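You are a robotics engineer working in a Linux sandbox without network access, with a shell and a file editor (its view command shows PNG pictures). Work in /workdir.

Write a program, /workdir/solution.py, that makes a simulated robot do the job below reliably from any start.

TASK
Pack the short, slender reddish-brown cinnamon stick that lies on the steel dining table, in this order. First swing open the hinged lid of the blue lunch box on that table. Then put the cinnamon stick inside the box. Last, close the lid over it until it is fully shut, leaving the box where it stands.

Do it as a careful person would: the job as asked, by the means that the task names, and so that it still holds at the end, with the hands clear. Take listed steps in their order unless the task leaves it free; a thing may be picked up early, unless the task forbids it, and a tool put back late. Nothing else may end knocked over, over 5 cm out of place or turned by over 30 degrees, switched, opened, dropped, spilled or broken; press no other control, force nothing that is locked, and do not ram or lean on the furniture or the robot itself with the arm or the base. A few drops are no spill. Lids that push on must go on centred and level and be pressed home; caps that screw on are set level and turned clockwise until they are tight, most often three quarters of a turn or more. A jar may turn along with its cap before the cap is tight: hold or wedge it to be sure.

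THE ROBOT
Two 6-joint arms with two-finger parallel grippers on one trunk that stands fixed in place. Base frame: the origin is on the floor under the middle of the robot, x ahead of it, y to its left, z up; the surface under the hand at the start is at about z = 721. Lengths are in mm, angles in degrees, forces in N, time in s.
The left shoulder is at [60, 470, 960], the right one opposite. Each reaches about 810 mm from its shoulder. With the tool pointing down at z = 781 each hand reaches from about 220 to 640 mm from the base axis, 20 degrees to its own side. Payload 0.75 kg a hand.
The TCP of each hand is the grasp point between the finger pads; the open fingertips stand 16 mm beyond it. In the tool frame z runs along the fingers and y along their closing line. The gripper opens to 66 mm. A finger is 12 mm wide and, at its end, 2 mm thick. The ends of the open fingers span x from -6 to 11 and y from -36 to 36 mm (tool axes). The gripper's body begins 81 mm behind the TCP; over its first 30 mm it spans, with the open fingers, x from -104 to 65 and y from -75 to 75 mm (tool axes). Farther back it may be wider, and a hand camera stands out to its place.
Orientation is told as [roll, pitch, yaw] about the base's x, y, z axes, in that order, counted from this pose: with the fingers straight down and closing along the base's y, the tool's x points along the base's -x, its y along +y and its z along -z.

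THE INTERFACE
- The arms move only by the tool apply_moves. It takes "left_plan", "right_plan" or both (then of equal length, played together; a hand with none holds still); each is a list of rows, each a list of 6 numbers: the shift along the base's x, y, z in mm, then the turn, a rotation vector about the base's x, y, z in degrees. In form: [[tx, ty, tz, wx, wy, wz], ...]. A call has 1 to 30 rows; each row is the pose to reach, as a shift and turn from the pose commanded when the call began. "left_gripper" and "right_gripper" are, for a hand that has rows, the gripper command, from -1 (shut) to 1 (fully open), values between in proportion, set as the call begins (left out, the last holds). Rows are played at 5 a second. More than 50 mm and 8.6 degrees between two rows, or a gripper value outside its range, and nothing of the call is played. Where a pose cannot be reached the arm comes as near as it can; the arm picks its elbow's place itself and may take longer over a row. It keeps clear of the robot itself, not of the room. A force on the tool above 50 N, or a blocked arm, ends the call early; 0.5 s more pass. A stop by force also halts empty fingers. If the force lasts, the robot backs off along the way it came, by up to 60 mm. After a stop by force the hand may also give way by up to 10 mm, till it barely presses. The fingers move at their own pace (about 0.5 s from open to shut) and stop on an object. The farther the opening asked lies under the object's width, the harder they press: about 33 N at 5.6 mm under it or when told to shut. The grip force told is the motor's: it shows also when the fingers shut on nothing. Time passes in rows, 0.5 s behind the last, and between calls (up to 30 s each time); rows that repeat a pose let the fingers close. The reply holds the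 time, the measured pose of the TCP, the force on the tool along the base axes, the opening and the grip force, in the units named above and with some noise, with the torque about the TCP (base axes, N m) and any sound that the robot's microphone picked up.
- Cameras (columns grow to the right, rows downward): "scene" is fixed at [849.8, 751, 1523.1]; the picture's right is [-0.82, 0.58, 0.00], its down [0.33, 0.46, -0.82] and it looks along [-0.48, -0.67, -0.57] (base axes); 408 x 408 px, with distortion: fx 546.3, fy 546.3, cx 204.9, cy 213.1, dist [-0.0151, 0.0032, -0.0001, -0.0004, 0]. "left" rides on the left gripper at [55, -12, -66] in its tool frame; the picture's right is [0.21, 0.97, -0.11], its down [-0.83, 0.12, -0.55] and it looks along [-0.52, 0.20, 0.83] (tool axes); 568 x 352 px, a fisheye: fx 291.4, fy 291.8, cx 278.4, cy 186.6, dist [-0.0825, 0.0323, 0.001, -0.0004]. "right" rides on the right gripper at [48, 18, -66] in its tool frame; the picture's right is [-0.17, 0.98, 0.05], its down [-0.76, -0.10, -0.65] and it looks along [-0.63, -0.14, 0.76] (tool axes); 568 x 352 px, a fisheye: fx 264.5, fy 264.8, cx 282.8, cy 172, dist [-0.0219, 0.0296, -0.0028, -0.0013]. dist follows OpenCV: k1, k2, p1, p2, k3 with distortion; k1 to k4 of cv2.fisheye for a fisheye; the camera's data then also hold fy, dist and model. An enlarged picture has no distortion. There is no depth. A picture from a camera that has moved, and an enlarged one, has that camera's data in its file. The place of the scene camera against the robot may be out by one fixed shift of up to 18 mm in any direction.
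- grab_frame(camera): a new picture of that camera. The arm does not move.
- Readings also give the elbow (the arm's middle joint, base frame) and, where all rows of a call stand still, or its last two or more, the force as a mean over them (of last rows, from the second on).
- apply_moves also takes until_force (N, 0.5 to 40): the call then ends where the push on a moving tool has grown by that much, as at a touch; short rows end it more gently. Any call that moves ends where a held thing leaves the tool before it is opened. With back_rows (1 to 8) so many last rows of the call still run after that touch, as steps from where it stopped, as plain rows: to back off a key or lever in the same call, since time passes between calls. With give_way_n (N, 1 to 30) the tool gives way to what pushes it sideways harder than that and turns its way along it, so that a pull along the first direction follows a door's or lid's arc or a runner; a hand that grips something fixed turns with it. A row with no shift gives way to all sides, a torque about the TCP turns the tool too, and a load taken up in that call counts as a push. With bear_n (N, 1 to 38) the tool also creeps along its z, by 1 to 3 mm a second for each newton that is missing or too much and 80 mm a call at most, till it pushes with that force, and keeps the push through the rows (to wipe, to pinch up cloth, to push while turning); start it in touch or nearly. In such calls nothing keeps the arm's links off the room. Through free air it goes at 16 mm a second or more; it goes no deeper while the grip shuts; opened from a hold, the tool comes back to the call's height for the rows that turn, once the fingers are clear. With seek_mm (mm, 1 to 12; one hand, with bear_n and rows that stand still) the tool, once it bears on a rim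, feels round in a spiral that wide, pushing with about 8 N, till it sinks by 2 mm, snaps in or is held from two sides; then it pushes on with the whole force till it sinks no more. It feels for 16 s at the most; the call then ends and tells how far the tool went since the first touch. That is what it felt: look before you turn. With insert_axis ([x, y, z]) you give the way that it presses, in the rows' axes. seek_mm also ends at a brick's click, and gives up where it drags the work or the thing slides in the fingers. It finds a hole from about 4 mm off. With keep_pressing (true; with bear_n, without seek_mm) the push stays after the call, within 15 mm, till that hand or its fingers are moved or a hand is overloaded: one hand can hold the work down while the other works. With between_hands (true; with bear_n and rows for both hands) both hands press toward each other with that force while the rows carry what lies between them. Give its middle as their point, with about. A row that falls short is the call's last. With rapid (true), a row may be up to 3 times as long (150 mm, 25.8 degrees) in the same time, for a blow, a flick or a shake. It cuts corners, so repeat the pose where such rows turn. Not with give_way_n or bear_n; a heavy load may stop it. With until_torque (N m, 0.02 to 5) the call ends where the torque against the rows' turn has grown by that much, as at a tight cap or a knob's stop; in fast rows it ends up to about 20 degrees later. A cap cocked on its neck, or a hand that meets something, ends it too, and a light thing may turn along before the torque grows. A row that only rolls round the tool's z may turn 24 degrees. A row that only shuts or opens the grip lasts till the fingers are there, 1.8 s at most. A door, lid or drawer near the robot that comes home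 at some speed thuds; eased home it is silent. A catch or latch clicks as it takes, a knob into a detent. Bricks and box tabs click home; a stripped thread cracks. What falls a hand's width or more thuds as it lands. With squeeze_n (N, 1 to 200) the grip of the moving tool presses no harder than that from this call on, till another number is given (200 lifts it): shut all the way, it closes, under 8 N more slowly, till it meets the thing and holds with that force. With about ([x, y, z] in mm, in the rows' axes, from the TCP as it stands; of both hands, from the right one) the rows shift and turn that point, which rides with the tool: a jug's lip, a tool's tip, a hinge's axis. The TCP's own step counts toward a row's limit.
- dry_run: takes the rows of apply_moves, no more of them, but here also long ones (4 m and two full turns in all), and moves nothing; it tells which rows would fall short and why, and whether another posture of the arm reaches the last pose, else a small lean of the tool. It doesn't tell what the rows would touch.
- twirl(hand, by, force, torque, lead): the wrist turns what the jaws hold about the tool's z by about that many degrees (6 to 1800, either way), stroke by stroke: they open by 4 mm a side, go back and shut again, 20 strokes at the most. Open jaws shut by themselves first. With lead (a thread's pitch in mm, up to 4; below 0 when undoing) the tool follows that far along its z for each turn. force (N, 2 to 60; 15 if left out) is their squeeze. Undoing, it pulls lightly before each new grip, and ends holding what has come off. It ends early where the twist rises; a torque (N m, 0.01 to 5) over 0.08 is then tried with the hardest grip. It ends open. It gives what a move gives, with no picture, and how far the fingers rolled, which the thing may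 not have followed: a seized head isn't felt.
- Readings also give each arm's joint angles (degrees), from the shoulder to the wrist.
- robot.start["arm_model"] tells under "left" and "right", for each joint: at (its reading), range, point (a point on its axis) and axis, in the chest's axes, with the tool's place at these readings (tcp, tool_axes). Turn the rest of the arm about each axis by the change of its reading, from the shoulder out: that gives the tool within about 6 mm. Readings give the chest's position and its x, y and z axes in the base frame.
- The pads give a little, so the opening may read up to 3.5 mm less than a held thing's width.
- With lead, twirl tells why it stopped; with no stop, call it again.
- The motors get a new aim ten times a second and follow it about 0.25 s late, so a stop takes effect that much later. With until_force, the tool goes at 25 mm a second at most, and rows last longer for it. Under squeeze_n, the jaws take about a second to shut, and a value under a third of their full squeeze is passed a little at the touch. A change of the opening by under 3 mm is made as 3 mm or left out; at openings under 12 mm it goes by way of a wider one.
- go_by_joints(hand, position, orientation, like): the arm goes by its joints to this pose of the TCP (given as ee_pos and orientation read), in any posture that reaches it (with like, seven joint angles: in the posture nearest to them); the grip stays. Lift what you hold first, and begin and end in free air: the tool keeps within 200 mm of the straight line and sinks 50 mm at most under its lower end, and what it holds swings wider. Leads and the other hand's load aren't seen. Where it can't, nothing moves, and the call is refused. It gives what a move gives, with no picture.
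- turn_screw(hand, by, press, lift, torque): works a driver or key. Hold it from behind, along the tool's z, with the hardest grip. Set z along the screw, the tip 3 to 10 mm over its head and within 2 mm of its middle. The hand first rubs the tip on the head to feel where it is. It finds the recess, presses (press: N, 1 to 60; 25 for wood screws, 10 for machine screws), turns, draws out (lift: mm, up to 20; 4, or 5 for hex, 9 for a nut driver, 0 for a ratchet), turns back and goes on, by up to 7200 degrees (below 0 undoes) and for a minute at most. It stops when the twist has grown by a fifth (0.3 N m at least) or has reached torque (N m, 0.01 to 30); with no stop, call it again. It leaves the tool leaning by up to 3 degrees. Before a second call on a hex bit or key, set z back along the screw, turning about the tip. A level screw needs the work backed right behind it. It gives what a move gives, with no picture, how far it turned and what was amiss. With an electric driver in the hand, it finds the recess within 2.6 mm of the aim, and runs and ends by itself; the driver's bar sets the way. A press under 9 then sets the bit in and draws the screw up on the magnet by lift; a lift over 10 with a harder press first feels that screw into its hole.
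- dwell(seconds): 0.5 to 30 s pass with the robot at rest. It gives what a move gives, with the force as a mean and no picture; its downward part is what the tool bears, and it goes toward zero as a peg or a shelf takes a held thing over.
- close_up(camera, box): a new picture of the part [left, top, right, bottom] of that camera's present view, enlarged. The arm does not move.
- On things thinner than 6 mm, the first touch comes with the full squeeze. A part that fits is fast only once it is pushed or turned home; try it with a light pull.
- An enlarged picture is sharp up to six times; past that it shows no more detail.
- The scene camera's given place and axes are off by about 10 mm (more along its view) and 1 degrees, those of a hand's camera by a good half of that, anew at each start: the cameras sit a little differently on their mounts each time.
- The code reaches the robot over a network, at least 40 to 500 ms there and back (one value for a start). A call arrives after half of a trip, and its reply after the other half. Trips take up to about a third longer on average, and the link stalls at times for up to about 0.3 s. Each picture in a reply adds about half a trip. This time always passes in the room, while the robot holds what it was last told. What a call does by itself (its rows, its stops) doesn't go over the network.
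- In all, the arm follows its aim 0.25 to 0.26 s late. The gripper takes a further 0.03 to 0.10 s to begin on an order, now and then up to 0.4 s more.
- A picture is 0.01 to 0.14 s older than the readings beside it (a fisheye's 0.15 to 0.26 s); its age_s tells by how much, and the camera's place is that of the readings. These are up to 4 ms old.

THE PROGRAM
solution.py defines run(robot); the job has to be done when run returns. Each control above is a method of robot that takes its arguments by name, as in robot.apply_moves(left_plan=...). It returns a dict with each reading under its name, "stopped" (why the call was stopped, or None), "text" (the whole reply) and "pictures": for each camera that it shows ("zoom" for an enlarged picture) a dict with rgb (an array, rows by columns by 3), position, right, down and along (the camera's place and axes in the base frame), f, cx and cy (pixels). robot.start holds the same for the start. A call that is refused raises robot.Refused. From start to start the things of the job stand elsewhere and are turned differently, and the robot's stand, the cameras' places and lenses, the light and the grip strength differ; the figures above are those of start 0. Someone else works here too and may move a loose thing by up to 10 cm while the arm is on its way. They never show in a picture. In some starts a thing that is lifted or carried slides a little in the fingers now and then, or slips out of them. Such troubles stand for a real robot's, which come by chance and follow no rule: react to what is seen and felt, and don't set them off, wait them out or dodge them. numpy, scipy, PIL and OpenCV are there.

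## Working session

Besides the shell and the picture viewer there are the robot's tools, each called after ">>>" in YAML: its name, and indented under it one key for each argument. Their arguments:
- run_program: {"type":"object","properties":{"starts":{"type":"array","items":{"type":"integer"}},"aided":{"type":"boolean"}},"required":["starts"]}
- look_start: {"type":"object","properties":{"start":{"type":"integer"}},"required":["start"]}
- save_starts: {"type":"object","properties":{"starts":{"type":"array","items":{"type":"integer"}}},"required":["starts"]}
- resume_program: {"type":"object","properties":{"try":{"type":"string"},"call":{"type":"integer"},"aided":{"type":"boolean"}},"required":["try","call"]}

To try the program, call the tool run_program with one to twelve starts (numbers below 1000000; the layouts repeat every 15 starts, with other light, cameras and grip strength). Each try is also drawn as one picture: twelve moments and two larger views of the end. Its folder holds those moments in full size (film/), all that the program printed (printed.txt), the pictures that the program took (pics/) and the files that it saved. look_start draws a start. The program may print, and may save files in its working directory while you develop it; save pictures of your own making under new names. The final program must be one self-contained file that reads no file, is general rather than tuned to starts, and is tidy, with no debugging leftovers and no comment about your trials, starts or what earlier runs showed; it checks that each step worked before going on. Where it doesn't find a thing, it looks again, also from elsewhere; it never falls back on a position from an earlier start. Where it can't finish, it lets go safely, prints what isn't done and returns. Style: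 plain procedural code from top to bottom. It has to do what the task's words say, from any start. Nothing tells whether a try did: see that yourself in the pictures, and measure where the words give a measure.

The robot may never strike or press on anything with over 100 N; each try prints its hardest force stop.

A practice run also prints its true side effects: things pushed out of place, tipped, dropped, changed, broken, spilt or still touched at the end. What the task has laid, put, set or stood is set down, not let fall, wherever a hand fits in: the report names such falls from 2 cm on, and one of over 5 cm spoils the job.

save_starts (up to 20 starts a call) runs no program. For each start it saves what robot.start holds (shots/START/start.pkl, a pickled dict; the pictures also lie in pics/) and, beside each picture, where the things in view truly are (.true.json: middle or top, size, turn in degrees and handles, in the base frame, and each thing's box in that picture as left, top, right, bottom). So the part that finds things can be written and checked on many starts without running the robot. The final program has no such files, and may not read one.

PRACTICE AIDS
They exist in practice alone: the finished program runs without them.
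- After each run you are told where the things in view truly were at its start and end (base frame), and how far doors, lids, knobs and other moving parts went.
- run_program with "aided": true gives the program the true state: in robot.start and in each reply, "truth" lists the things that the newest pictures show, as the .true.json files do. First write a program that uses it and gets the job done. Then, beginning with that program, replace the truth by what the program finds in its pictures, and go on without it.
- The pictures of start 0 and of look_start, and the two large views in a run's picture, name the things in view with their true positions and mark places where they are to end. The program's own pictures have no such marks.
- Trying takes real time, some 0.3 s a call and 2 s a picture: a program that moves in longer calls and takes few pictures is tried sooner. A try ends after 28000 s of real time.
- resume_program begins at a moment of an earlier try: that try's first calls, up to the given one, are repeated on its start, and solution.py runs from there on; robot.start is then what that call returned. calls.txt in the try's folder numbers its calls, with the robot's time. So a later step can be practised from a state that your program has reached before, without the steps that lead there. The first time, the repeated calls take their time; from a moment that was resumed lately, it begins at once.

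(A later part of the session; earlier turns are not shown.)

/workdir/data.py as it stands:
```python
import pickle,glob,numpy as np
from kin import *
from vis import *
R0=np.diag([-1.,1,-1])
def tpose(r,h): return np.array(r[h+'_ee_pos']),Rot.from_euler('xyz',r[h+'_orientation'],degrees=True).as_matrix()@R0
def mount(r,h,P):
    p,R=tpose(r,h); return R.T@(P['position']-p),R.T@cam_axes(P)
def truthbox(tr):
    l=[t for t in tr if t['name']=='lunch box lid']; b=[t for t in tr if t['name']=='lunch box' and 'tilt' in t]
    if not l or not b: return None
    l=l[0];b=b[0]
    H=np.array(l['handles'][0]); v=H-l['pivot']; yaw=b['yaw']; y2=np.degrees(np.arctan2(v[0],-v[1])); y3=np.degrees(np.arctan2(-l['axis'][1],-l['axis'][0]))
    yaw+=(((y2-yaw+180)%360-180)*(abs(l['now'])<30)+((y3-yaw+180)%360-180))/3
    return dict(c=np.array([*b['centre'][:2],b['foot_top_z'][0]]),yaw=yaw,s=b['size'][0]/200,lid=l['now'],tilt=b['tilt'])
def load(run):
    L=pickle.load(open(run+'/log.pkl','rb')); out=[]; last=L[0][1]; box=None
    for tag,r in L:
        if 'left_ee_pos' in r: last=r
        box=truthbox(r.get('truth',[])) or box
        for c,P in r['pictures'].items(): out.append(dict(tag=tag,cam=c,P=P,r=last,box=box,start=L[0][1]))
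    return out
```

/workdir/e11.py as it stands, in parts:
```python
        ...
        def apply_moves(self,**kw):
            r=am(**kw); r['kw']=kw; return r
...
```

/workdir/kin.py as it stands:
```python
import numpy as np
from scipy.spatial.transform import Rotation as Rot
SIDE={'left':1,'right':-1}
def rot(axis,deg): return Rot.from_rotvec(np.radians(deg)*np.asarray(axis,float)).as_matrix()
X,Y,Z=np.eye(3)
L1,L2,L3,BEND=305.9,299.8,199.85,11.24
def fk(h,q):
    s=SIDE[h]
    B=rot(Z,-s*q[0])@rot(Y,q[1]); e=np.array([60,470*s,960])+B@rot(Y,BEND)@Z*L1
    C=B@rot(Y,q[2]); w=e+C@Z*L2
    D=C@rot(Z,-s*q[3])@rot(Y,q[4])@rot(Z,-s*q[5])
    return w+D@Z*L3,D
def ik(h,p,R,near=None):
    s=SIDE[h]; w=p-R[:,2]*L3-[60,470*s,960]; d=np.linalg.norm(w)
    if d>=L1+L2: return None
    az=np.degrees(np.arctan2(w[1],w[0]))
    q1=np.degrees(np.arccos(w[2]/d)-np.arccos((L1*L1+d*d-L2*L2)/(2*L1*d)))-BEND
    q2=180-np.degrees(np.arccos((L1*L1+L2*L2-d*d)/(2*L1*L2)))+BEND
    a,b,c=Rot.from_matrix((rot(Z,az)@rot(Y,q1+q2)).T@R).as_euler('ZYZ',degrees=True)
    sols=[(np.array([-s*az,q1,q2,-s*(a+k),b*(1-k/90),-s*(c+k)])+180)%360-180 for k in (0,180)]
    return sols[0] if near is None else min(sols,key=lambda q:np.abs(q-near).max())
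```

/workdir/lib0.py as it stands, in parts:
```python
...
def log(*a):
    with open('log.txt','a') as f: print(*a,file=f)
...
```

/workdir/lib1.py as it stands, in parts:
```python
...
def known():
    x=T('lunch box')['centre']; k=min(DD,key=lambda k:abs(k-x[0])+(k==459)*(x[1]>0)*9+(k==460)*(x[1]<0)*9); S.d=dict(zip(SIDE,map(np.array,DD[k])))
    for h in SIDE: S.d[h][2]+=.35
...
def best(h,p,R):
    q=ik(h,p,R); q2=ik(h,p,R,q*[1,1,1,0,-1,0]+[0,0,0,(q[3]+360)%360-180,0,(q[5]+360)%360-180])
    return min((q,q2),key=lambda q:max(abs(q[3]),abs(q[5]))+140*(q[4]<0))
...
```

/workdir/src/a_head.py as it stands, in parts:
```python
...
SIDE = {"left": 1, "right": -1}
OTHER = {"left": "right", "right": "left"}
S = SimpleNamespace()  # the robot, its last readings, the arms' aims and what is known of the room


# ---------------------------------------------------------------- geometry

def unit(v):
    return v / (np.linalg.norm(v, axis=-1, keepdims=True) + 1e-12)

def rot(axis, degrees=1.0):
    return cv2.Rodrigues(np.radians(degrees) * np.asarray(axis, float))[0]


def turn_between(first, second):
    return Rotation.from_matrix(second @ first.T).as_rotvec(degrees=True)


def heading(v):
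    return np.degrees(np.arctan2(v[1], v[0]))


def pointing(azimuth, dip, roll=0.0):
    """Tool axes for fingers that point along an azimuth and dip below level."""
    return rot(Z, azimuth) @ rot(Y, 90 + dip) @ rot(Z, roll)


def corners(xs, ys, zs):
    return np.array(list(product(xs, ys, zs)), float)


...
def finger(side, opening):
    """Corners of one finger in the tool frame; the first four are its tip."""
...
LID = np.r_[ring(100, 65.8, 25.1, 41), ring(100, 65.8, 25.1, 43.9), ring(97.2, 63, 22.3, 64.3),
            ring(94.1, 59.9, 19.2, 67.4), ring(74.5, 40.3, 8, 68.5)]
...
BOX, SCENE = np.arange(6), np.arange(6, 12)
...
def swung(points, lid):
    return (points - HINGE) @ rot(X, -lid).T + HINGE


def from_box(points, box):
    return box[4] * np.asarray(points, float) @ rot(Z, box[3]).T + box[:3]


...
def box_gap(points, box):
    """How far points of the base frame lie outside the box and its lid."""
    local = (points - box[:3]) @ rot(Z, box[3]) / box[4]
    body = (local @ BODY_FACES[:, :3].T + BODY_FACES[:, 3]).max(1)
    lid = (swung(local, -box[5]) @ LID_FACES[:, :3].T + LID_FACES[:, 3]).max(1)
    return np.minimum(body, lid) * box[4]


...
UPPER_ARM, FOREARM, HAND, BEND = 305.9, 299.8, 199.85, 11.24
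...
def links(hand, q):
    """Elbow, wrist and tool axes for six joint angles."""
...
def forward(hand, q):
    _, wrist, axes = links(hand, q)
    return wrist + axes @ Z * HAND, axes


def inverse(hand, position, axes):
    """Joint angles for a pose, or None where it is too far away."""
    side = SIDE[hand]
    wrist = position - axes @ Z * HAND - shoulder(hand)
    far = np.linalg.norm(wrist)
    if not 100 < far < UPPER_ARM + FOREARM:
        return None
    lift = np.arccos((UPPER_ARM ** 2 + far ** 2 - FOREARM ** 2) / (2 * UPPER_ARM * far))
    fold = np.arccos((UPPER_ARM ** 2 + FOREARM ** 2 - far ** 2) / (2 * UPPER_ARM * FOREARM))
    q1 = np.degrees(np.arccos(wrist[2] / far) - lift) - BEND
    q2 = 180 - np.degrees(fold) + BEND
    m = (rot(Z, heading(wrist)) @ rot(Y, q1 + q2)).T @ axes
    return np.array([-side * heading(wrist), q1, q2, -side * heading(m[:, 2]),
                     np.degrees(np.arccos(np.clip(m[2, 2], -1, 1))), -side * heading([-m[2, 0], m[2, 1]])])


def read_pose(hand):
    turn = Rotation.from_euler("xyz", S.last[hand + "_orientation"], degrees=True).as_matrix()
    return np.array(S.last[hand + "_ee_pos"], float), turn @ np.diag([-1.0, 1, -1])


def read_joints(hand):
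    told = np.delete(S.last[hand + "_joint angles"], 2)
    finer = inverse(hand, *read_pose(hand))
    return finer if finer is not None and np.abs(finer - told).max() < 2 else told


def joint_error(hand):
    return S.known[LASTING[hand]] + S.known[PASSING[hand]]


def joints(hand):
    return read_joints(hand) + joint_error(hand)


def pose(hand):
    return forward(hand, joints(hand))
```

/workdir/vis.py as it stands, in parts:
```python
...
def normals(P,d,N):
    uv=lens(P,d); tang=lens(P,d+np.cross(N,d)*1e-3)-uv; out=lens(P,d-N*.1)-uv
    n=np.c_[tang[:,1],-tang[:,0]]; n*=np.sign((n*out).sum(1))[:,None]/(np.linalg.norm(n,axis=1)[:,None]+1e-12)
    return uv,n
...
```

View /workdir/runs/031_start11/film.png

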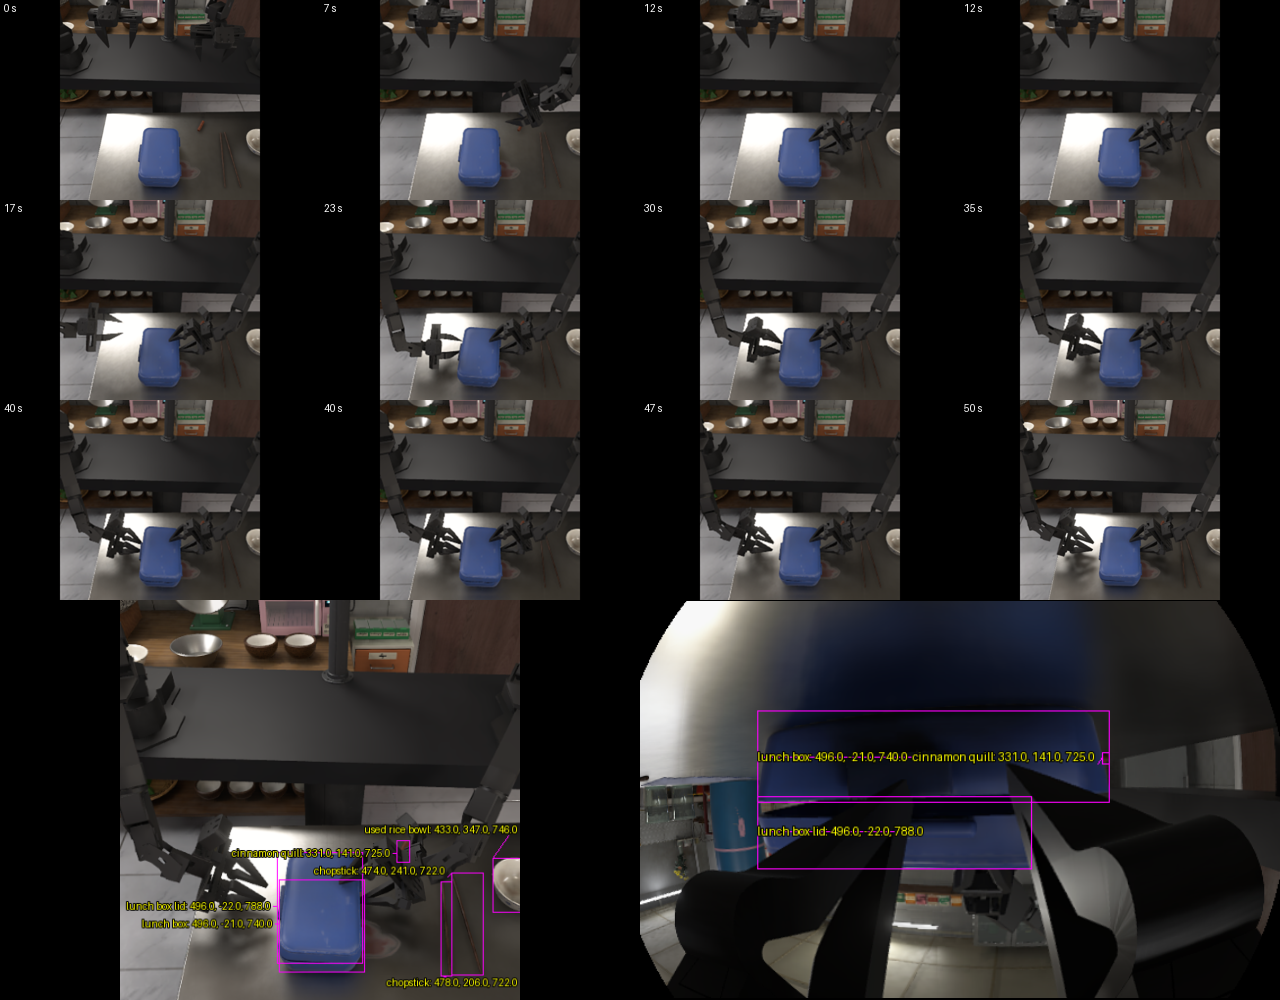

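View /workdir/runs/032_start11/film.png

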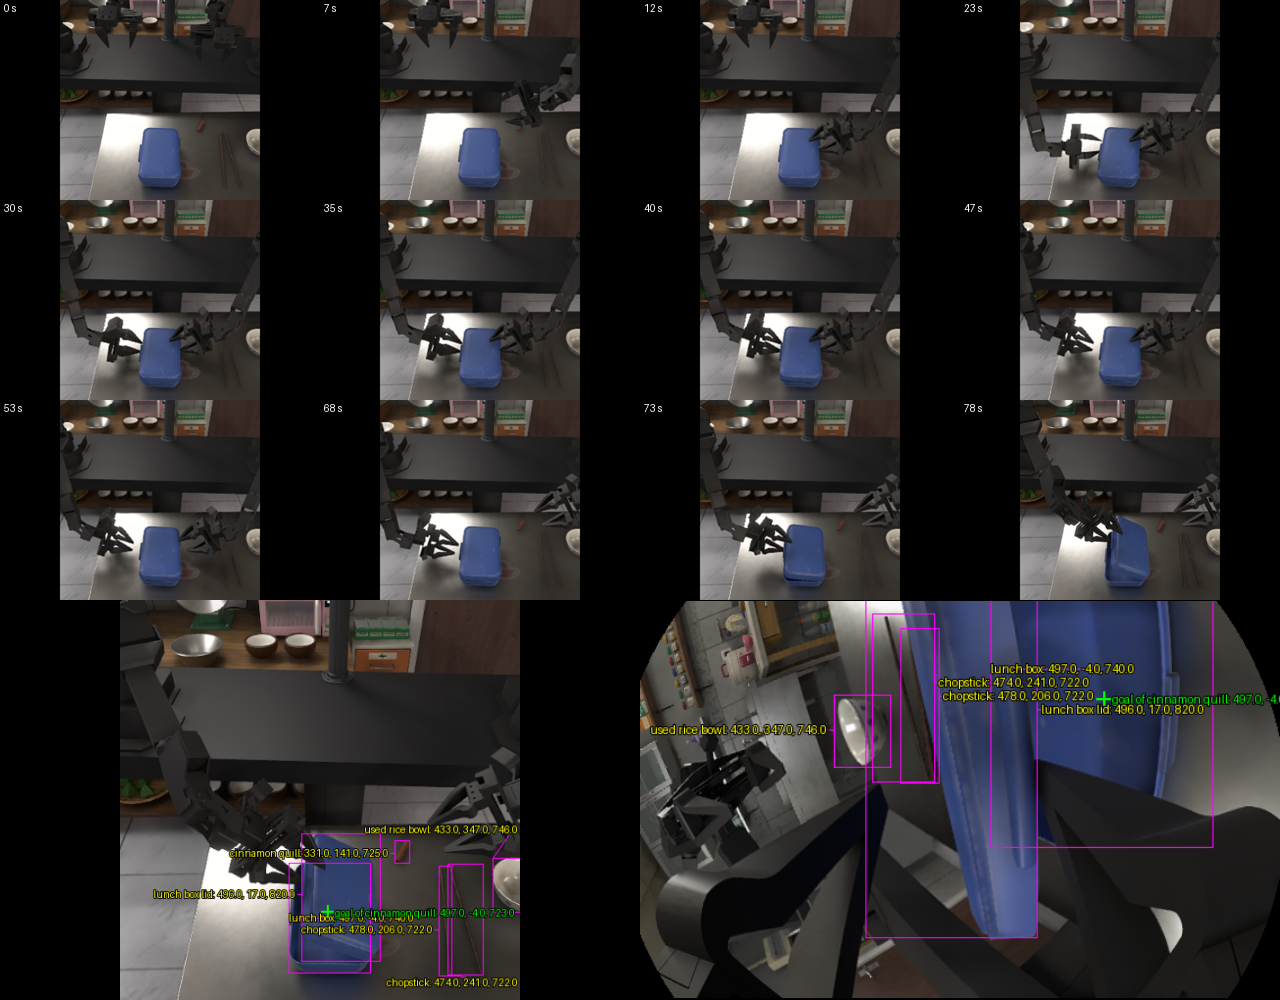

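```bash
cd /workdir && cat > src/b_move.py <<'EOF'
# ---------------------------------------------------------------- planning

LOWEST, HIGHEST = np.array([-170, -95, 22, -168, 10, -170]), np.array([170, 68, 165, 168, 122, 170])
PALM = np.r_[corners((-30, 30), (-75, -38, 0, 38, 75), (-81, -111)), corners((-104, -65), (-25, 25), (-81, -120)),
             corners((40, 65), (-28, 28), (-50, -80))]


def arm_balls(hand, q, opening):
    """Middles and radii of balls that cover an arm. The first 16 are the fingers' ends."""
    elbow, wrist, axes = links(hand, q)
    fingers = np.stack([finger(1, opening), finger(-1, opening)], 1).reshape(-1, 3)
    tool = np.r_[fingers, PALM, [[0, 0, -135], [0, 0, -165]]]
    along = np.linspace(0, 1, 8)[:, None]
    middles = np.r_[(tool + Z * HAND) @ axes.T + wrist, wrist + (elbow - wrist) * along]
    return middles, np.r_[np.zeros(len(tool) - 2), np.full(10, 38)]


def gap_between(first, second):
    return (cdist(first[0], second[0]) - first[1][:, None] - second[1]).min() - 25


def clearance(hand, q, opening, box, beside=None, working=False):
    """The least gap from an arm to the box, the table, low things on it, the trunk and the balls beside it.

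    The fingers' ends of a working hand do not count."""
    balls = arm_balls(hand, q, opening)
    middles, radii = (part[16 * working:] for part in balls)
    aside = np.linalg.norm(middles[:, :2] - box[:2], axis=1) - 220
    gaps = [box_gap(middles, box), middles[:, 2] - box[2] - 6, np.maximum(middles[:, 0] - 180, middles[:, 2] - 835)]
    if S.stick is not None:
        aside = np.minimum(aside, np.linalg.norm(middles[:, :2] - S.stick.mean(0)[:2], axis=1) - 90)
        gaps.append(cdist(middles, np.linspace(*S.stick, 5)).min(1) - 12)
    gaps.append(np.maximum(middles[:, 2] - box[2] - 56, -aside))
    gap = (np.min(gaps, 0) - radii).min()
    return gap if beside is None else min(gap, gap_between(balls, beside))


def leeway(hand, q):
    """By how many degrees the joints stay within their ranges."""
    told = q - joint_error(hand)
    return np.minimum(told - LOWEST, HIGHEST - told).min()


def solve(hand, poses, margin=0.0):
    """Joint angles along a run of poses, or None where the arm cannot follow it."""
    path = []
    for position, axes in poses:
        q = inverse(hand, position, axes)
        if q is None or leeway(hand, q) < margin or path and np.abs(q - path[-1]).max() > 70:
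            return None
        path.append(q)
    return path


def balls_now(hand):
    return arm_balls(hand, joints(hand), S.last[hand + "_opening"])


def stepped(hand, stations, step=28):
    """Joint angles through the stations, close enough together to be rows."""
    path = []
    for a, b in zip(stations, stations[1:]):
        poses = [forward(hand, q) for q in np.linspace(a, b, 7)]
        count = 6 * max(max(np.linalg.norm(p - o) / step, np.linalg.norm(turn_between(r, s)) / 5)
                        for (p, r), (o, s) in zip(poses, poses[1:]))
        path += list(np.linspace(a, b, int(max(count, np.abs(b - a).max() / 7)) + 2)[1:])
    return path


def route(hand, goal, opening):
    """A free way by the joints: straight if that is clear, else over two raised stations."""
    start, beside, dice = joints(hand), balls_now(OTHER[hand]), np.random.default_rng(0)
    ends = [(q, clearance(hand, q, opening, S.known[BOX], beside)) for q in (start, goal)]

    def free(q):
        need = min(25, *(gap - 2 + .5 * np.abs(q - end).max() for end, gap in ends))
        return clearance(hand, q, opening, S.known[BOX], beside) > need

    for attempt in range(1500):
        detours = [q - np.eye(6)[1] * dice.uniform(0, 15 + attempt / 30) + dice.normal(0, 1 + attempt / 50, 6)
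                   for q in (start, goal) if attempt]
        if all(leeway(hand, q) > 0 and free(q) for q in detours):
            path = stepped(hand, [start, *detours, goal])
            if all(map(free, path)):
                return path
    raise Setback("no free way for the %s arm" % hand)


# ---------------------------------------------------------------- moving

PLAY = np.array([.18, 1, .42, .3, .25, .1])  # how far each joint trails its aim
STIFFNESS = np.array([2.6, 4, 4, 1.3, 1.5, .3])  # N m for each degree
TIP = np.array([3.4, 0, 16])


def strain(hand, q, force, at=TIP):
    """How far the joints must be aimed past q for a point of the tool to push with a force."""
    points = [position + axes @ at for position, axes in (forward(hand, q + d) for d in np.eye(7, 6) * .01)]
    return (points[:6] - points[6]) @ force / np.radians(10) / STIFFNESS


def play(paths, strains=None, opening=None, **options):
    """Play joint paths, one for each hand named. Tells whether they ran to their end."""
    for first in range(0, max(map(len, paths.values())), 30):
        before = {hand: read_joints(hand) for hand in paths}
        for hand, path in paths.items():
            origin, axes = forward(hand, S.sent[hand])
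            rows = options[hand + "_plan"] = []
            for k, q in list(enumerate(path - joint_error(hand)))[first:first + 30]:
                S.lead[hand] = np.clip(S.lead[hand] + 10 * (q - S.aim[hand]), -PLAY, PLAY)
                S.aim[hand], S.sent[hand] = q, q + S.lead[hand] + (strains[hand][k] if strains else 0)
                position, turned = forward(hand, S.sent[hand])
                rows.append(np.r_[position - origin, turn_between(axes, turned)].tolist())
            if opening is not None:
                options[hand + "_gripper"] = opening / 33 - 1
        S.last = S.robot.apply_moves(**options)
        for hand in SIDE if S.last["stopped"] else () if strains else paths:
            now = read_joints(hand)
            if S.last["stopped"]:
                S.lead[hand] = np.zeros(6)
            else:
                S.lead[hand] = np.where(np.abs(now - before[hand]) > .15, np.sign(S.lead[hand]) * PLAY,
                                        np.clip(S.sent[hand] - now, -PLAY, PLAY))
            S.aim[hand], S.sent[hand] = now, now + S.lead[hand]
        if S.last["stopped"]:
            return False
    return True


def follow(hand, path, opening=None):
    if not play({hand: path + path[-1:]}, opening=opening):
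        raise Setback("the %s arm was stopped: %s" % (hand, S.last["stopped"]))


def travel(hand, goal, opening=None):
    follow(hand, route(hand, goal, S.last[hand + "_opening"] if opening is None else opening), opening)


def line(start, end, step):
    turn = turn_between(start[1], end[1])
    count = int(max(np.linalg.norm(end[0] - start[0]) / step, np.linalg.norm(turn) / 4)) + 1
    return [(start[0] + (end[0] - start[0]) * f, rot(turn * f) @ start[1]) for f in np.arange(1, count + 1) / count]


def reach(hand, poses):
    path = solve(hand, poses, -6)
    if path is None:
        raise Setback("the %s arm cannot reach that far" % hand)
    return path


def glide(hand, position, axes, step=8, opening=None):
    """Move the tool along a straight line."""
    follow(hand, reach(hand, line(pose(hand), (position, axes), step)), opening)


def park(hand):
    goal = inverse(hand, np.array([330, 340 * SIDE[hand], 1060]), pointing(0, 90))
    if np.abs(goal - joints(hand)).max() > 10:
        travel(hand, goal)


EOF
python3 - <<'EOF'
import re
s=open('/workdir/src/a_head.py').read()
s=s.replace('''what is known of the room

''','''what is known of the room


class Setback(Exception):
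    """A step did not work."""

''')
open('/workdir/src/a_head.py','w').write(s.rstrip('\n')+'\n\n\n')
s=open('/workdir/src/c_see.py').read()
s=re.sub(r'\breach\b','span',s)
open('/workdir/src/c_see.py','w').write(s.rstrip('\n')+'\n\n\n')
EOF
cat > lay.py <<'EOF'
import glob,json,pickle,numpy as np
from data import truthbox
def layout(k):
    th=sum([json.load(open(f))['things'] for j in (k,k+15) for f in glob.glob(f'shots/{j}/pics/*.true.json')],[])
    for f in glob.glob(f'runs/*_start{k}/log.pkl'):
        for t,r in pickle.load(open(f,'rb')): th+=r.get('truth',[])
    b=truthbox(th); q=[t for t in th if t['name']=='cinnamon quill'][0]
    a=np.radians(q['yaw']); d=np.array([-np.sin(a),np.cos(a),0])*q['size'][1]/2
    return np.r_[b['c'],b['yaw'],b['s'],0],np.array([q['centre']-d,q['centre']+d])
if __name__=='__main__':
    L=[layout(k) for k in range(15)]; pickle.dump(L,open('lay.pkl','wb'))
    for k,(b,s) in enumerate(L): print(k,b.round(2),s.mean(0))
EOF
python3 lay.py
```

```text
Traceback (most recent call last):
  File "/workdir/lay.py", line 11, in <module>
    L=[layout(k) for k in range(15)]; pickle.dump(L,open('lay.pkl','wb'))
       ~~~~~~^^^
  File "/workdir/lay.py", line 9, in layout
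    return np.r_[b['c'],b['yaw'],b['s'],0],np.array([q['centre']-d,q['centre']+d])
                 ~^^^^^
TypeError: 'NoneType' object is not subscriptable
```

```bash
cd /workdir && cat > lay.py <<'EOF'
import glob,json,pickle,numpy as np
from data import truthbox
T={0:(460,28,-6,290,5),1:(508,-65,-178,262,42),2:(541,92,-32,339,109),3:(577,-80,-27,361,-259),4:(555,-23,-93,343,143),5:(502,87,-61,312,-42),6:(349,107,-87,247,-63),7:(513,224,-66,310,202),8:(459,-79,-126,268,-7),9:(484,-109,167,312,36),10:(546,-139,-48,419,64),11:(499,-23,0,331,141),12:(538,-101,-53,321,-83),13:(493,-138,-69,294,-134),14:(347,-172,157,294,-12)}
def layout(k):
    th=sum([json.load(open(f))['things'] for j in (k,k+15) for f in glob.glob(f'shots/{j}/pics/*.true.json')],[])
    b=truthbox(th) or dict(c=[*T[k][:2],718],yaw=T[k][2],s=1.05); q=([t for t in th if t['name']=='cinnamon quill']+[dict(yaw=0,size=[0,55],centre=[*T[k][3:],724])])[0]
    a=np.radians(q['yaw']); d=np.array([-np.sin(a),np.cos(a),0])*q['size'][1]/2
    return np.r_[b['c'],b['yaw'],b['s'],0],np.array([q['centre']-d,q['centre']+d])
if __name__=='__main__':
    L=[layout(k) for k in range(15)]; pickle.dump(L,open('lay.pkl','wb'))
    for k,(b,s) in enumerate(L): print(k,b.round(2).tolist(),s.mean(0))
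    for k in range(15,20):
        th=sum([json.load(open(f))['things'] for f in glob.glob(f'shots/{k}/pics/*.true.json')],[]); print(k,truthbox(th),[(t['centre'],t['yaw']) for t in th if t['name']=='cinnamon quill'][:1])
EOF
python3 lay.py
```

```text
0 [460.0, 28.0, 721.0, -5.9, 1.0, 0.0] [290.   5. 728.]
1 [508.0, -65.0, 723.0, -177.87, 1.0, 0.0] [262.  42. 729.]
2 [541.0, 92.0, 721.0, -31.83, 1.1, 0.0] [339. 109. 727.]
3 [577.0, -80.0, 726.0, -26.73, 0.98, 0.0] [ 361. -259.  732.]
4 [555.0, -23.0, 717.0, -92.89, 1.06, 0.0] [343. 143. 723.]
5 [502.0, 87.0, 710.0, -61.28, 1.14, 0.0] [312. -42. 717.]
6 [349.0, 107.0, 723.0, -87.04, 0.98, 0.0] [247. -63. 728.]
7 [513.0, 224.0, 721.0, -65.88, 1.08, 0.0] [310. 202. 727.]
8 [459.0, -79.0, 723.0, -126.0, 1.09, 0.0] [268.  -7. 730.]
9 [484.0, -109.0, 717.0, 167.14, 1.0, 0.0] [312.  36. 723.]
10 [546.0, -139.0, 726.0, -48.13, 1.12, 0.0] [419.  64. 732.]
11 [499.0, -23.0, 719.0, 0.0, 1.02, 0.0] [331. 141. 725.]
12 [538.0, -101.0, 718.0, -53.0, 1.05, 0.0] [321. -83. 717.]
13 [493.0, -138.0, 720.0, -69.21, 0.97, 0.0] [ 294. -134.  726.]
14 [347.0, -172.0, 724.0, 157.1, 1.03, 0.0] [294. -12. 730.]
15 {'c': array([460.,  28., 721.]), 'yaw': np.float64(-5.8961698706536465), 's': 0.995, 'lid': -0.0, 'tilt': 0} [([290.0, 5.0, 728.0], 71.0)]
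16 {'c': array([508., -65., 723.]), 'yaw': np.float64(-177.86795858950182), 's': 0.995, 'lid': -0.0, 'tilt': 0} [([262.0, 42.0, 729.0], -127.0)]
17 {'c': array([541.,  92., 721.]), 'yaw': np.float64(-31.833961706457682), 's': 1.095, 'lid': -0.0, 'tilt': 0} [([339.0, 109.0, 727.0], -56.0)]
18 {'c': array([577., -80., 726.]), 'yaw': np.float64(-26.731372675042156), 's': 0.975, 'lid': -0.0, 'tilt': 0} [([361.0, -259.0, 732.0], -6.0)]
19 {'c': array([555., -23., 717.]), 'yaw': np.float64(-92.88828558199286), 's': 1.055, 'lid': -0.0, 'tilt': 0} [([343.0, 143.0, 723.0], 128.0)]
```

```bash
cd /workdir && cat > t_plan.py <<'EOF'
import pickle,time,sys
exec(open('src/a_head.py').read()+open('src/b_move.py').read())
S.known=np.zeros(36); L=pickle.load(open('lay.pkl','rb'))
CLAW=np.array([-1.25,0,16])
def prising(box,end,dip,twist,push=0,lid=0):
    inward=rot(Z,box[3])@Y
    axes=rot(inward,-end*twist)@pointing(heading(inward),dip)
    return from_box(swung([end*34,-66.8,40],lid),box)+inward*push-axes@CLAW,axes
def backing(box,along,skew,dip,roll):
    axes=pointing(skew-90,dip,roll)
    shape=(np.r_[finger(1,2),finger(-1,2)]-TIP)@axes.T/box[4]+[along,0,51]
    slopes=np.radians(np.arange(0,80,2)); normals=np.c_[0*slopes,np.cos(slopes),np.sin(slopes)]
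    backs=((LID@normals.T).max(0)-(shape@normals.T).min(0))/normals[:,1]
    k=backs.argmin(); turn=rot(Z,box[3])
    return (from_box([along,backs[k],51],box)-turn@axes@TIP,turn@axes),turn@normals[k]
if __name__=='__main__':
  for k,(box,S.stick) in enumerate(L):
    print(k,box[[0,1,3]].round())
    for A in SIDE:
        for end in (1,-1):
            res=[]
            for dip in (28,32,36,40,46):
                p=solve(A,[prising(box,end,dip,*a) for a in ((32,-20),(32,3),(10,3),(-18,3),(0,3,12),(0,3,24))])
                if p: res.append((dip,int(min(leeway(A,q) for q in p)),round(min(clearance(A,q,32,box,None,True) for q in p))))
            if not res: continue
            B=OTHER[A]; best=[]
            for skew,dip,roll in product(range(-120,121,10),(30,40,50),(0,45,90,135,180,-135,-90,-45)):
                ps,n=backing(box,end*32,skew,dip,roll); p=solve(B,[ps],3)
                if p and clearance(B,p[0],0,box,None,True)>3: best.append((round(np.degrees(np.arcsin(n[2]))),abs(skew),dip,roll))
            print('    ',A,end,res,'B',sorted(best)[:2])
EOF
python3 t_plan.py
```

```text
0 [460.  28.  -6.]
     right -1 [(40, 1, 7), (46, 7, 12)] B [(8, 0, 30, -45), (8, 0, 30, 0)]
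1 [ 508.  -65. -178.]
     left 1 [(28, 2, -4), (32, 1, -1), (36, 1, 5)] B [(8, 0, 30, 0), (8, 0, 30, 45)]
2 [541.  92. -32.]
3 [577. -80. -27.]
4 [555. -23. -93.]
     right 1 [(28, 2, -7), (32, 2, 0), (36, 1, 2), (40, 0, 4)] B []
5 [502.  87. -61.]
6 [349. 107. -87.]
7 [513. 224. -66.]
     left -1 [(46, 0, 8)] B []
8 [ 459.  -79. -126.]
9 [ 484. -109.  167.]
10 [ 546. -139.  -48.]
11 [499. -23.   0.]
     right -1 [(28, 2, -5), (32, 5, 1), (36, 8, 3), (40, 8, 6), (46, 8, 10)] B [(8, 0, 30, -45), (8, 0, 30, 0)]
12 [ 538. -101.  -53.]
13 [ 493. -138.  -69.]
14 [ 347. -172.  157.]
```

```bash
cd /workdir && cat > t_plan2.py <<'EOF'
from t_plan import *
import t_plan
np.set_printoptions(linewidth=200)
for k,(box,S.stick) in enumerate(L):
    print(k,box[[0,1,3]].round())
    for A in SIDE:
        for end in (1,-1):
            p=[inverse(A,*prising(box,end,30,*a)) for a in ((32,-20),(0,3),(-15,3),(0,3,24))]
            if p[1] is not None and p[1][4]<135: print('   ',A[0],end,*[q.round().astype(int) if q is not None else None for q in p],[round(clearance(A,q,32,box,None,True)) for q in p[:3] if q is not None])
EOF
python3 t_plan2.py
```

```text
0 [460.  28.  -6.]
    r 1 [ 33  49 101 131  42 169] [  31   53   85   95   44 -130] [  29   57   77   85   52 -108] [  32   47   85   89   43 -121] [-2, 9, 0]
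    r -1 [  29   53   91   89   59 -103] [  36   47  100  109   43 -144] [  39   46  105  126   40 -170] [  38   40  100  102   40 -134] [-2, 9, 0]
1 [ 508.  -65. -178.]
    l 1 [ 29  63  65  78  64 -87] [  35   56   79   91   44 -125] [  37   53   86  106   38 -151] [  36   49   79   85   43 -116] [-2, 9, 0]
    l -1 [  32   57   79  112   37 -171] [  31   65   57   77   48 -108] [ 29  72  44  70  59 -87] [  32   60   57   72   49 -101] [-2, 9, 0]
2 [541.  92. -32.]
    r 1 [  47   53   89 -169   27  137] [  41   56   79  130   20 -140] [  38   57   75  111   27 -111] [  41   49   77  110   16 -119] [-3, 13, 4]
    r -1 [  42   54   86  122   36 -108] [  49   53   84  155   19 -161] [  52   53   85 -173   19  157] [  49   47   83  140   12 -145] [-3, 13, 4]
3 [577. -80. -27.]
    r 1 [ 23  47 104 146  40 162] [  19   51   90  105   39 -135] [  17   54   84   94   46 -112] [  20   44   90   98   37 -125] [-3, 9, 0]
    r -1 [  18   51   95   98   54 -107] [  26   46  102  121   38 -148] [  29   45  106  140   36 -176] [  27   39  102  113   34 -137] [-3, 9, 2]
4 [555. -23. -93.]
    l 1 [  65   60   73 -102   41  164] [ 65  70  47 -71  54 104] [ 66  81  25 -65  67  79] [ 64  64  48 -68  55  97] [-1, 12, 2]
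    l -1 [ 67  67  58 -74  69  84] [ 61  58  75 -85  48 122] [ 60  55  82 -99  41 147] [ 60  51  75 -80  48 114] [-1, 12, 5]
    r 1 [ 66  64  65 -72  71  89] [ 61  55  81 -85  51 128] [ 59  52  89 -98  45 152] [ 59  48  82 -81  51 119] [-1, 12, 2]
    r -1 [  64   58   79 -101   45  168] [ 64  66  56 -73  56 111] [ 65  74  41 -67  67  89] [ 63  60  57 -70  57 105] [-1, 12, 5]
5 [502.  87. -61.]
    l 1 [ 70  66  62 -74  69 158] [ 67  79  30 -60  85 109] None [ 66  69  38 -60  85 107] [4, 14]
    l -1 [ 69  75  43 -56  98  90] [ 68  59  72 -63  75 130] [ 68  56  81 -71  68 150] [ 66  51  76 -63  76 124] [-1, 14, 5]
    r 1 [  67   56   84 -100   49  100] [  60   52   89 -121   31  142] [  57   51   93 -143   29  173] [  59   45   89 -109   28  128] [4, 14, 5]
    r -1 [  63   54   90 -149   32 -164] [  67   58   75 -100   33  124] [ 70  62  68 -89  42 101] [ 66  51  75 -90  32 111] [-1, 14, 5]
6 [349. 107. -87.]
    l 1 [  88   44  116  -96   61 -166] [ 84  46 103 -76  63 145] [ 84  49  96 -68  70 125] [ 83  38 105 -74  64 138] [-48, -36, -39]
    l -1 [ 87  48 105 -63  76 117] [ 84  40 119 -82  61 156] [ 83  39 125 -93  59 179] [ 82  31 121 -79  62 148] [-48, -36, -39]
    r 1 [ 89  79  32 -62  92  78] [ 86  62  65 -69  67 121] [ 85  58  75 -78  59 142] [ 84  55  67 -67  68 116] [-48, -36, -39]
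    r -1 [ 88  66  61 -80  59 154] [ 86  86  15 -61  79  96] None [ 85  75  26 -61  78  96] [-48, -36]
7 [513. 224. -66.]
    l 1 [  61   46  107  -98   58 -173] [ 59  50  93 -76  62 137] [ 59  54  84 -69  70 117] [ 57  41  95 -74  63 130] [1, 13, 3]
    l -1 [ 61  50  97 -66  76 111] [ 57  43 112 -83  60 150] [ 57  41 118 -95  57 173] [ 56  33 113 -80  60 141] [-2, 3, -1]
8 [ 459.  -79. -126.]
    l 1 [  63   48  102 -164   36 -153] [  68   50   90 -118   32  140] [  71   53   85 -104   39  115] [  68   43   89 -106   28  126] [-3, 4, -3]
    l -1 [  68   50   97 -111   47  110] [  60   47  100 -137   31  154] [  56   46  102 -159   31 -175] [  59   39   99 -127   25  142] [1, 13, 3]
    r 1 None [ 72  63  62 -56  86 129] [ 73  58  73 -62  78 148] [ 71  54  66 -56  88 124] [4, -3]
9 [ 484. -109.  167.]
    l 1 None [  36   67   55   73   56 -111] [  37   62   66   84   48 -135] [  37   61   56   70   57 -105] [10, 0]
10 [ 546. -139.  -48.]
    r 1 [  31   40  127 -173   52  142] [  22   39  120  153   40 -169] [  18   40  117  137   43 -145] [  23   29  119  147   31 -160] [-5, 14, 5]
    r -1 [  24   40  125  140   53 -134] [  35   37  124  171   42 -177] [  40   38  124 -172   43  160] [  35   27  123  169   31 -173] [-5, 14, 5]
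11 [499. -23.   0.]
    r 1 [  22   53   91  107   47 -178] [  22   59   73   79   55 -122] [  21   64   62   72   64 -101] [  23   52   74   76   55 -115] [-1, 11, 1]
    r -1 [ 20  58  79  74  70 -97] [  26   50   93   90   51 -136] [  27   48  100  104   47 -161] [  27   43   94   86   51 -128] [-1, 11, 1]
12 [ 538. -101.  -53.]
    r 1 [  42   43  122 -154   51  137] [  32   41  118  174   39 -177] [  28   42  117  156   41 -153] [  32   32  118  172   30 -175] [-1, 12, 2]
    r -1 [  35   43  122  157   51 -138] [  44   41  117 -170   39  176] [  48   42  116 -153   41  152] [  44   32  117 -168   30  173] [-1, 12, 5]
13 [ 493. -138.  -69.]
    r 1 [  57   42  126 -122   58  133] [  45   38  129 -152   48  173] [  40   39  131 -168   51 -165] [  44   28  129 -147   40  166] [-3, 8, 0]
    r -1 [  49   41  131 -168   57 -146] [  56   40  122 -137   46  166] [  59   42  118 -122   49  143] [  55   31  122 -131   40  157] [-3, 8, 2]
14 [ 347. -172.  157.]
    l 1 [ 44  73  43  69  76 -77] [  48   61   66   77   53 -116] [  50   57   75   89   46 -140] [  49   55   67   74   54 -109] [0, 11, 4]
    l -1 [  45   64   64   91   44 -155] [ 45  80  26  64  63 -94] None [ 46  73  28  62  64 -89] [0, 11]
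```

```bash
cd /workdir && grep -l go_by_joints e*.py runs/*/solution.py; grep -h go_by_joints e*.py | head; grep -h go_by_joints runs/*/calls.txt | head -5 | cut -c1-300; cat runs/034_start6/log.txt | head -3 | cut -c1-500
```

```text
28 left hand would fall short: row 12, 13, 14, 15, 16, 17, 18, 19, 20, 21, 22, 23, 24 (row 12: the arm would meet the robot's body; short by 8.0 mm and 0.0 degrees; no clear posture reaches the last pose from here)
34 left hand would fall short: row 14, 15, 16, 17, 18, 19, 20, 21, 22, 23, 24 (row 14: the arm would meet the robot's body; short by 6.0 mm and 0.0 degrees; no clear posture reaches the last pose from here)
40 left hand would fall short: row 19, 20, 21, 22, 23, 24 (row 19: the arm would meet the robot's body; short by 6.0 mm and 0.0 degrees; no clear posture reaches the last pose from here)
```

```bash
cd /workdir && python3 - <<'EOF'
s=open('src/a_head.py').read()
s=s.replace('''def inverse(hand, position, axes):
    """Joint angles for a pose, or None where it is too far away."""''','''def inverse(hand, position, axes, bend=1):
    """Joint angles for a pose, with the wrist bent one way (1) or the other (-1). None where it is too far."""''')
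s=s.replace('''    return np.array([-side * heading(wrist), q1, q2, -side * heading(m[:, 2]),
                     np.degrees(np.arccos(np.clip(m[2, 2], -1, 1))), -side * heading([-m[2, 0], m[2, 1]])])''',
'''    return np.array([-side * heading(wrist), q1, q2, -side * heading(bend * m[:, 2]),
                     bend * np.degrees(np.arccos(np.clip(m[2, 2], -1, 1))), -side * heading(bend * m[2] * [-1, 1, 1])])''')
s=s.replace('''inverse(hand, *read_pose(hand))''','''inverse(hand, *read_pose(hand), np.sign(told[4]))''')
open('src/a_head.py','w').write(s)
s=open('src/b_move.py').read()
s=s.replace("np.array([-170, -95, 22, -168, 10, -170])","np.array([-170, -95, 22, -168, -100, -170])")
s=s.replace('''    """By how many degrees the joints stay within their ranges."""
    told = q - joint_error(hand)
    return np.minimum(told - LOWEST, HIGHEST - told).min()''','''    """By how many degrees the joints stay within their ranges, and the wrist away from straight."""
    told = q - joint_error(hand)
    return min((told - LOWEST).min(), (HIGHEST - told).min(), abs(told[4]) - 10)''')
s=s.replace("def solve(hand, poses, margin=0.0):","def solve(hand, poses, bend, margin=0.0):").replace("q = inverse(hand, position, axes)\n","q = inverse(hand, position, axes, bend)\n")
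s=s.replace("solve(hand, poses, -6)","solve(hand, poses, np.sign(read_joints(hand)[4]), -6)")
s=s.replace('''    follow(hand, route(hand, goal, S.last[hand + "_opening"] if opening is None else opening), opening)
''','''    """Go to a posture through free air. Rows cannot steer the wrist through straight, so the joints do that."""
    path = [joints(hand)] + route(hand, goal, S.last[hand + "_opening"] if opening is None else opening)
    path = [q for q in path if abs((q - joint_error(hand))[4]) > 9] + [goal]
    bends = np.sign((path - joint_error(hand))[:, 4])
    for k, leg in enumerate(np.split(np.array(path), np.flatnonzero(np.diff(bends)) + 1)):
        if k:
            told = leg[0] - joint_error(hand)
            position, axes = forward(hand, told)
            angles = Rotation.from_matrix(axes * [-1, 1, -1]).as_euler("xyz", degrees=True)
            S.last = S.robot.go_by_joints(hand=hand, position=position.tolist(), orientation=angles.tolist(),
                                          like=np.insert(told, 2, 0).tolist())
            S.aim[hand] = S.sent[hand] = told
        follow(hand, list(leg), opening)
''')
open('src/b_move.py','w').write(s)
EOF
cat > dev.py <<'EOF'


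# ================================================================ development harness
import pickle, traceback, time, sys
np.set_printoptions(suppress=True, linewidth=220)
LOG = []; TRUE = {}
def note(*a):
    with open('log.txt', 'a') as f: print(*[np.round(x, 1) if isinstance(x, np.ndarray) else round(float(x), 2) if isinstance(x, float) else x for x in a], file=f)
def true_box():
    l, b = TRUE.get('lunch box lid'), TRUE.get('lunch box')
    if not l or not b: return np.zeros(6)
    return np.r_[b['centre'][:2], TRUE.setdefault('z', b['foot_top_z'][0]), b['yaw'], TRUE.setdefault('s', b['size'][0] / 200), l['now']]
def box_err():
    e = S.known[:6] - true_box(); e[3] = (e[3] + 180) % 360 - 180; e[4] *= 100; return e
class Spy:
    def __init__(self, robot): self.r = robot; self.start = robot.start; self.Refused = robot.Refused; self.n = 0; self.see('start', {}, robot.start)
    def see(self, name, kw, r):
        LOG.append((name, kw, r, S.known.copy() if hasattr(S, 'known') else None, {k: pickle.dumps(v) for k, v in vars(S).items() if k not in ('robot', 'last')}))
        for t in r.get('truth', []):
            if 'tilt' in t or 'pivot' in t: TRUE[t['name']] = t
    def __getattr__(self, name):
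        def call(**kw):
            r = getattr(self.r, name)(**kw); self.n += 1; self.see(name, kw, r)
            who = [f.name for f in traceback.extract_stack()[:-1] if f.name not in ('play', 'follow', 'run', 'job', '<module>', '<listcomp>')][-2:]
            if 'left_ee_pos' in r:
                keep = S.last; S.last = r; out = []
                for h in SIDE:
                    if h + '_plan' in kw or kw.get('hand') == h:
                        out += [h[0], np.int32(pose(h)[0].round()), 'e', pose(h)[0] - forward(h, S.aim[h] + joint_error(h))[0], 'q', np.int32(read_joints(h).round()), 'd5', (read_joints(h) - S.aim[h])[5], 'F', np.int32(r[h + '_force']), r[h + '_opening']]
                S.last = keep
                extra = [x[:200] for x in r['text'].split('\n') if any(w in x.lower() for w in ('sound', 'heard', 'click', 'short', 'reach', 'thud'))]
                note('#%d' % self.n, '/'.join(who), *out, r['stopped'] or '', 'T', true_box()[[0, 1, 3, 5]], TRUE.get('lunch box', {}).get('tilt', ''), *extra)
            return r
        return call
job = globals().get('experiment') or run
def run(robot):
    t = time.process_time()
    try: job(Spy(robot))
    except Exception: note(traceback.format_exc()); print(traceback.format_exc()[-400:])
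    finally: note('cpu', time.process_time() - t); pickle.dump(LOG, open('log.pkl', 'wb'))
EOF
cat > build.sh <<'EOF'
#!/bin/bash
# usage: build.sh [experiment.py] | build.sh final
cd /workdir
if [ "$1" = final ]; then cat src/*.py | grep -v '#D$' > solution.py; else cat src/*.py $1 dev.py > solution.py; fi
python3 -c "exec(open('solution.py').read())"
EOF
chmod +x build.sh
cat > x1.py <<'EOF'
def experiment(robot):
    S.robot, S.last, S.seat, S.stick = robot, robot.start, {}, None
    S.known=np.zeros(36); S.known[:6]=true_box()
    S.aim={h:read_joints(h) for h in SIDE}; S.sent=dict(S.aim); S.lead={h:np.zeros(6) for h in SIDE}
    for h in SIDE: park(h)
    h='right'
    travel(h,np.array([30,25,120,10,-45,0.])); 
    p,R=pose(h); glide(h,p+X*40,R); glide(h,p+X*40,R@rot(Z,50)); glide(h,p,R)
    park(h)
    follow(h,stepped(h,[joints(h),np.array([30,25,120,-60,-45,40.])]))
    park(h)
    travel(h,np.array([30,25,120,-80,-45,40.])); 
    travel(h,np.array([30,25,120,80,45,-140.])); 
    park(h)
EOF
./build.sh x1.py
```

```text
(no output)
```

>>> run_program:
  starts: [12]
  aided: true

```text
start 12: the program ran to its end; ended at 0 s after 0 calls; force stops 0; side effects: none; picture: runs/035_start12/film.png
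truly, at the start (base frame, mm): lunch box lid middle [536.0, -102.0, 780.0], turned to -0.0 degrees (shut 0.0, open 105.0); cinnamon quill middle [321.0, -83.0, 717.0], turned -171.0 degrees; chopstick middle [459.0, 164.0, 713.0], turned -16.0 degrees; chopstick middle [458.0, 217.0, 713.0], turned -13.0 degrees
truly, at the end (base frame, mm): lunch box lid middle [536.0, -102.0, 780.0], turned to -0.0 degrees (shut 0.0, open 105.0); cinnamon quill middle [321.0, -83.0, 717.0], turned -171.0 degrees; chopstick middle [459.0, 164.0, 713.0], turned -16.0 degrees; chopstick middle [458.0, 217.0, 713.0], turned -13.0 degrees
truly, parts that move: lunch box lid turns from 0 (shut) to 105 (open) degrees: -0 at the start, -0 to -0 on the way, -0 at the end
solution.py:113: RuntimeWarning: divide by zero encountered in divide
  local = (points - box[:3]) @ rot(Z, box[3]) / box[4]
solution.py:114: RuntimeWarning: invalid value encountered in matmul
  body = (local @ BODY_FACES[:, :3].T + BODY_FACES[:, 3]).max(1)
solution.py:99: RuntimeWarning: invalid value encountered in matmul
  return (points - HINGE) @ rot(X, -lid).T + HINGE
^^
  File "solution.py", line 318, in travel
    path = [joints(hand)] + route(hand, goal, S.last[hand + "_opening"] if opening is None else opening)
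                            ~~~~~^^^^^^^^^^^^^^^^^^^^^^^^^^^^^^^^^^^^^^^^^^^^^^^^^^^^^^^^^^^^^^^^^^^^^^^
  File "solution.py", line 267, in route
    raise Setback("no free way for the %s arm" % hand)
<run_path>.Setback: no free way for the left arm
```

```bash
cd /workdir && cat runs/035*/log.txt | cut -c1-260; cut -c1-150 runs/035*/calls.txt | grep -B1 -A1 go_by | head -12
```

```text
Traceback (most recent call last):
  File "solution.py", line 714, in run
    try: job(Spy(robot))
         ~~~^^^^^^^^^^^^
  File "solution.py", line 667, in experiment
    for h in SIDE: park(h)
                   ~~~~^^^
  File "solution.py", line 353, in park
    travel(hand, goal)
    ~~~~~~^^^^^^^^^^^^
  File "solution.py", line 318, in travel
    path = [joints(hand)] + route(hand, goal, S.last[hand + "_opening"] if opening is None else opening)
                            ~~~~~^^^^^^^^^^^^^^^^^^^^^^^^^^^^^^^^^^^^^^^^^^^^^^^^^^^^^^^^^^^^^^^^^^^^^^^
  File "solution.py", line 267, in route
    raise Setback("no free way for the %s arm" % hand)
<run_path>.Setback: no free way for the left arm

cpu 0.33cut: 'runs/035*/calls.txt': No such file or directory
```

```bash
cd /workdir && sed -i 's/S.known\[:6\]=true_box()/S.known[:6]=538,-101,710,-53,1.1,0/' x1.py && ./build.sh x1.py
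```

```text
(no output)
```

>>> run_program:
  starts: [12]
  aided: true

```text
start 12: the program ran to its end; ended at 33 s after 13 calls; force stops 0; side effects: none; picture: runs/036_start12/film.png
truly, at the start (base frame, mm): lunch box lid middle [536.0, -102.0, 780.0], turned to -0.0 degrees (shut 0.0, open 105.0); cinnamon quill middle [321.0, -83.0, 717.0], turned -171.0 degrees; chopstick middle [459.0, 164.0, 713.0], turned -16.0 degrees; chopstick middle [458.0, 217.0, 713.0], turned -13.0 degrees
truly, at the end (base frame, mm): lunch box lid middle [536.0, -102.0, 780.0], turned to -0.0 degrees (shut 0.0, open 105.0); cinnamon quill middle [321.0, -83.0, 717.0], turned -171.0 degrees; lunch box middle [538.0, -100.0, 733.0], turned -53.0 degrees; chopstick middle [458.0, 217.0, 713.0], turned -13.0 degrees; used rice bowl middle [552.0, 331.0, 737.0], turned -73.0 degrees; chopstick middle [459.0, 164.0, 713.0], turned -16.0 degrees
truly, parts that move: lunch box lid turns from 0 (shut) to 105 (open) degrees: -0 at the start, -0 to -0 on the way, -0 at the end; table drawer slides from 0 (shut) to 255 (open) mm: 0 at the start, 0 to 0 on the way, 0 at the end
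     ~~~~~~~~~~~~~~~~~~~^^^^^^^^^^^
  File "solution.py", line 699, in call
    r = getattr(self.r, name)(**kw); self.n += 1; self.see(name, kw, r)
           ~~~~~~~~~~~~^^
Refused: row 1 steps farther than a row can; nothing moved
```

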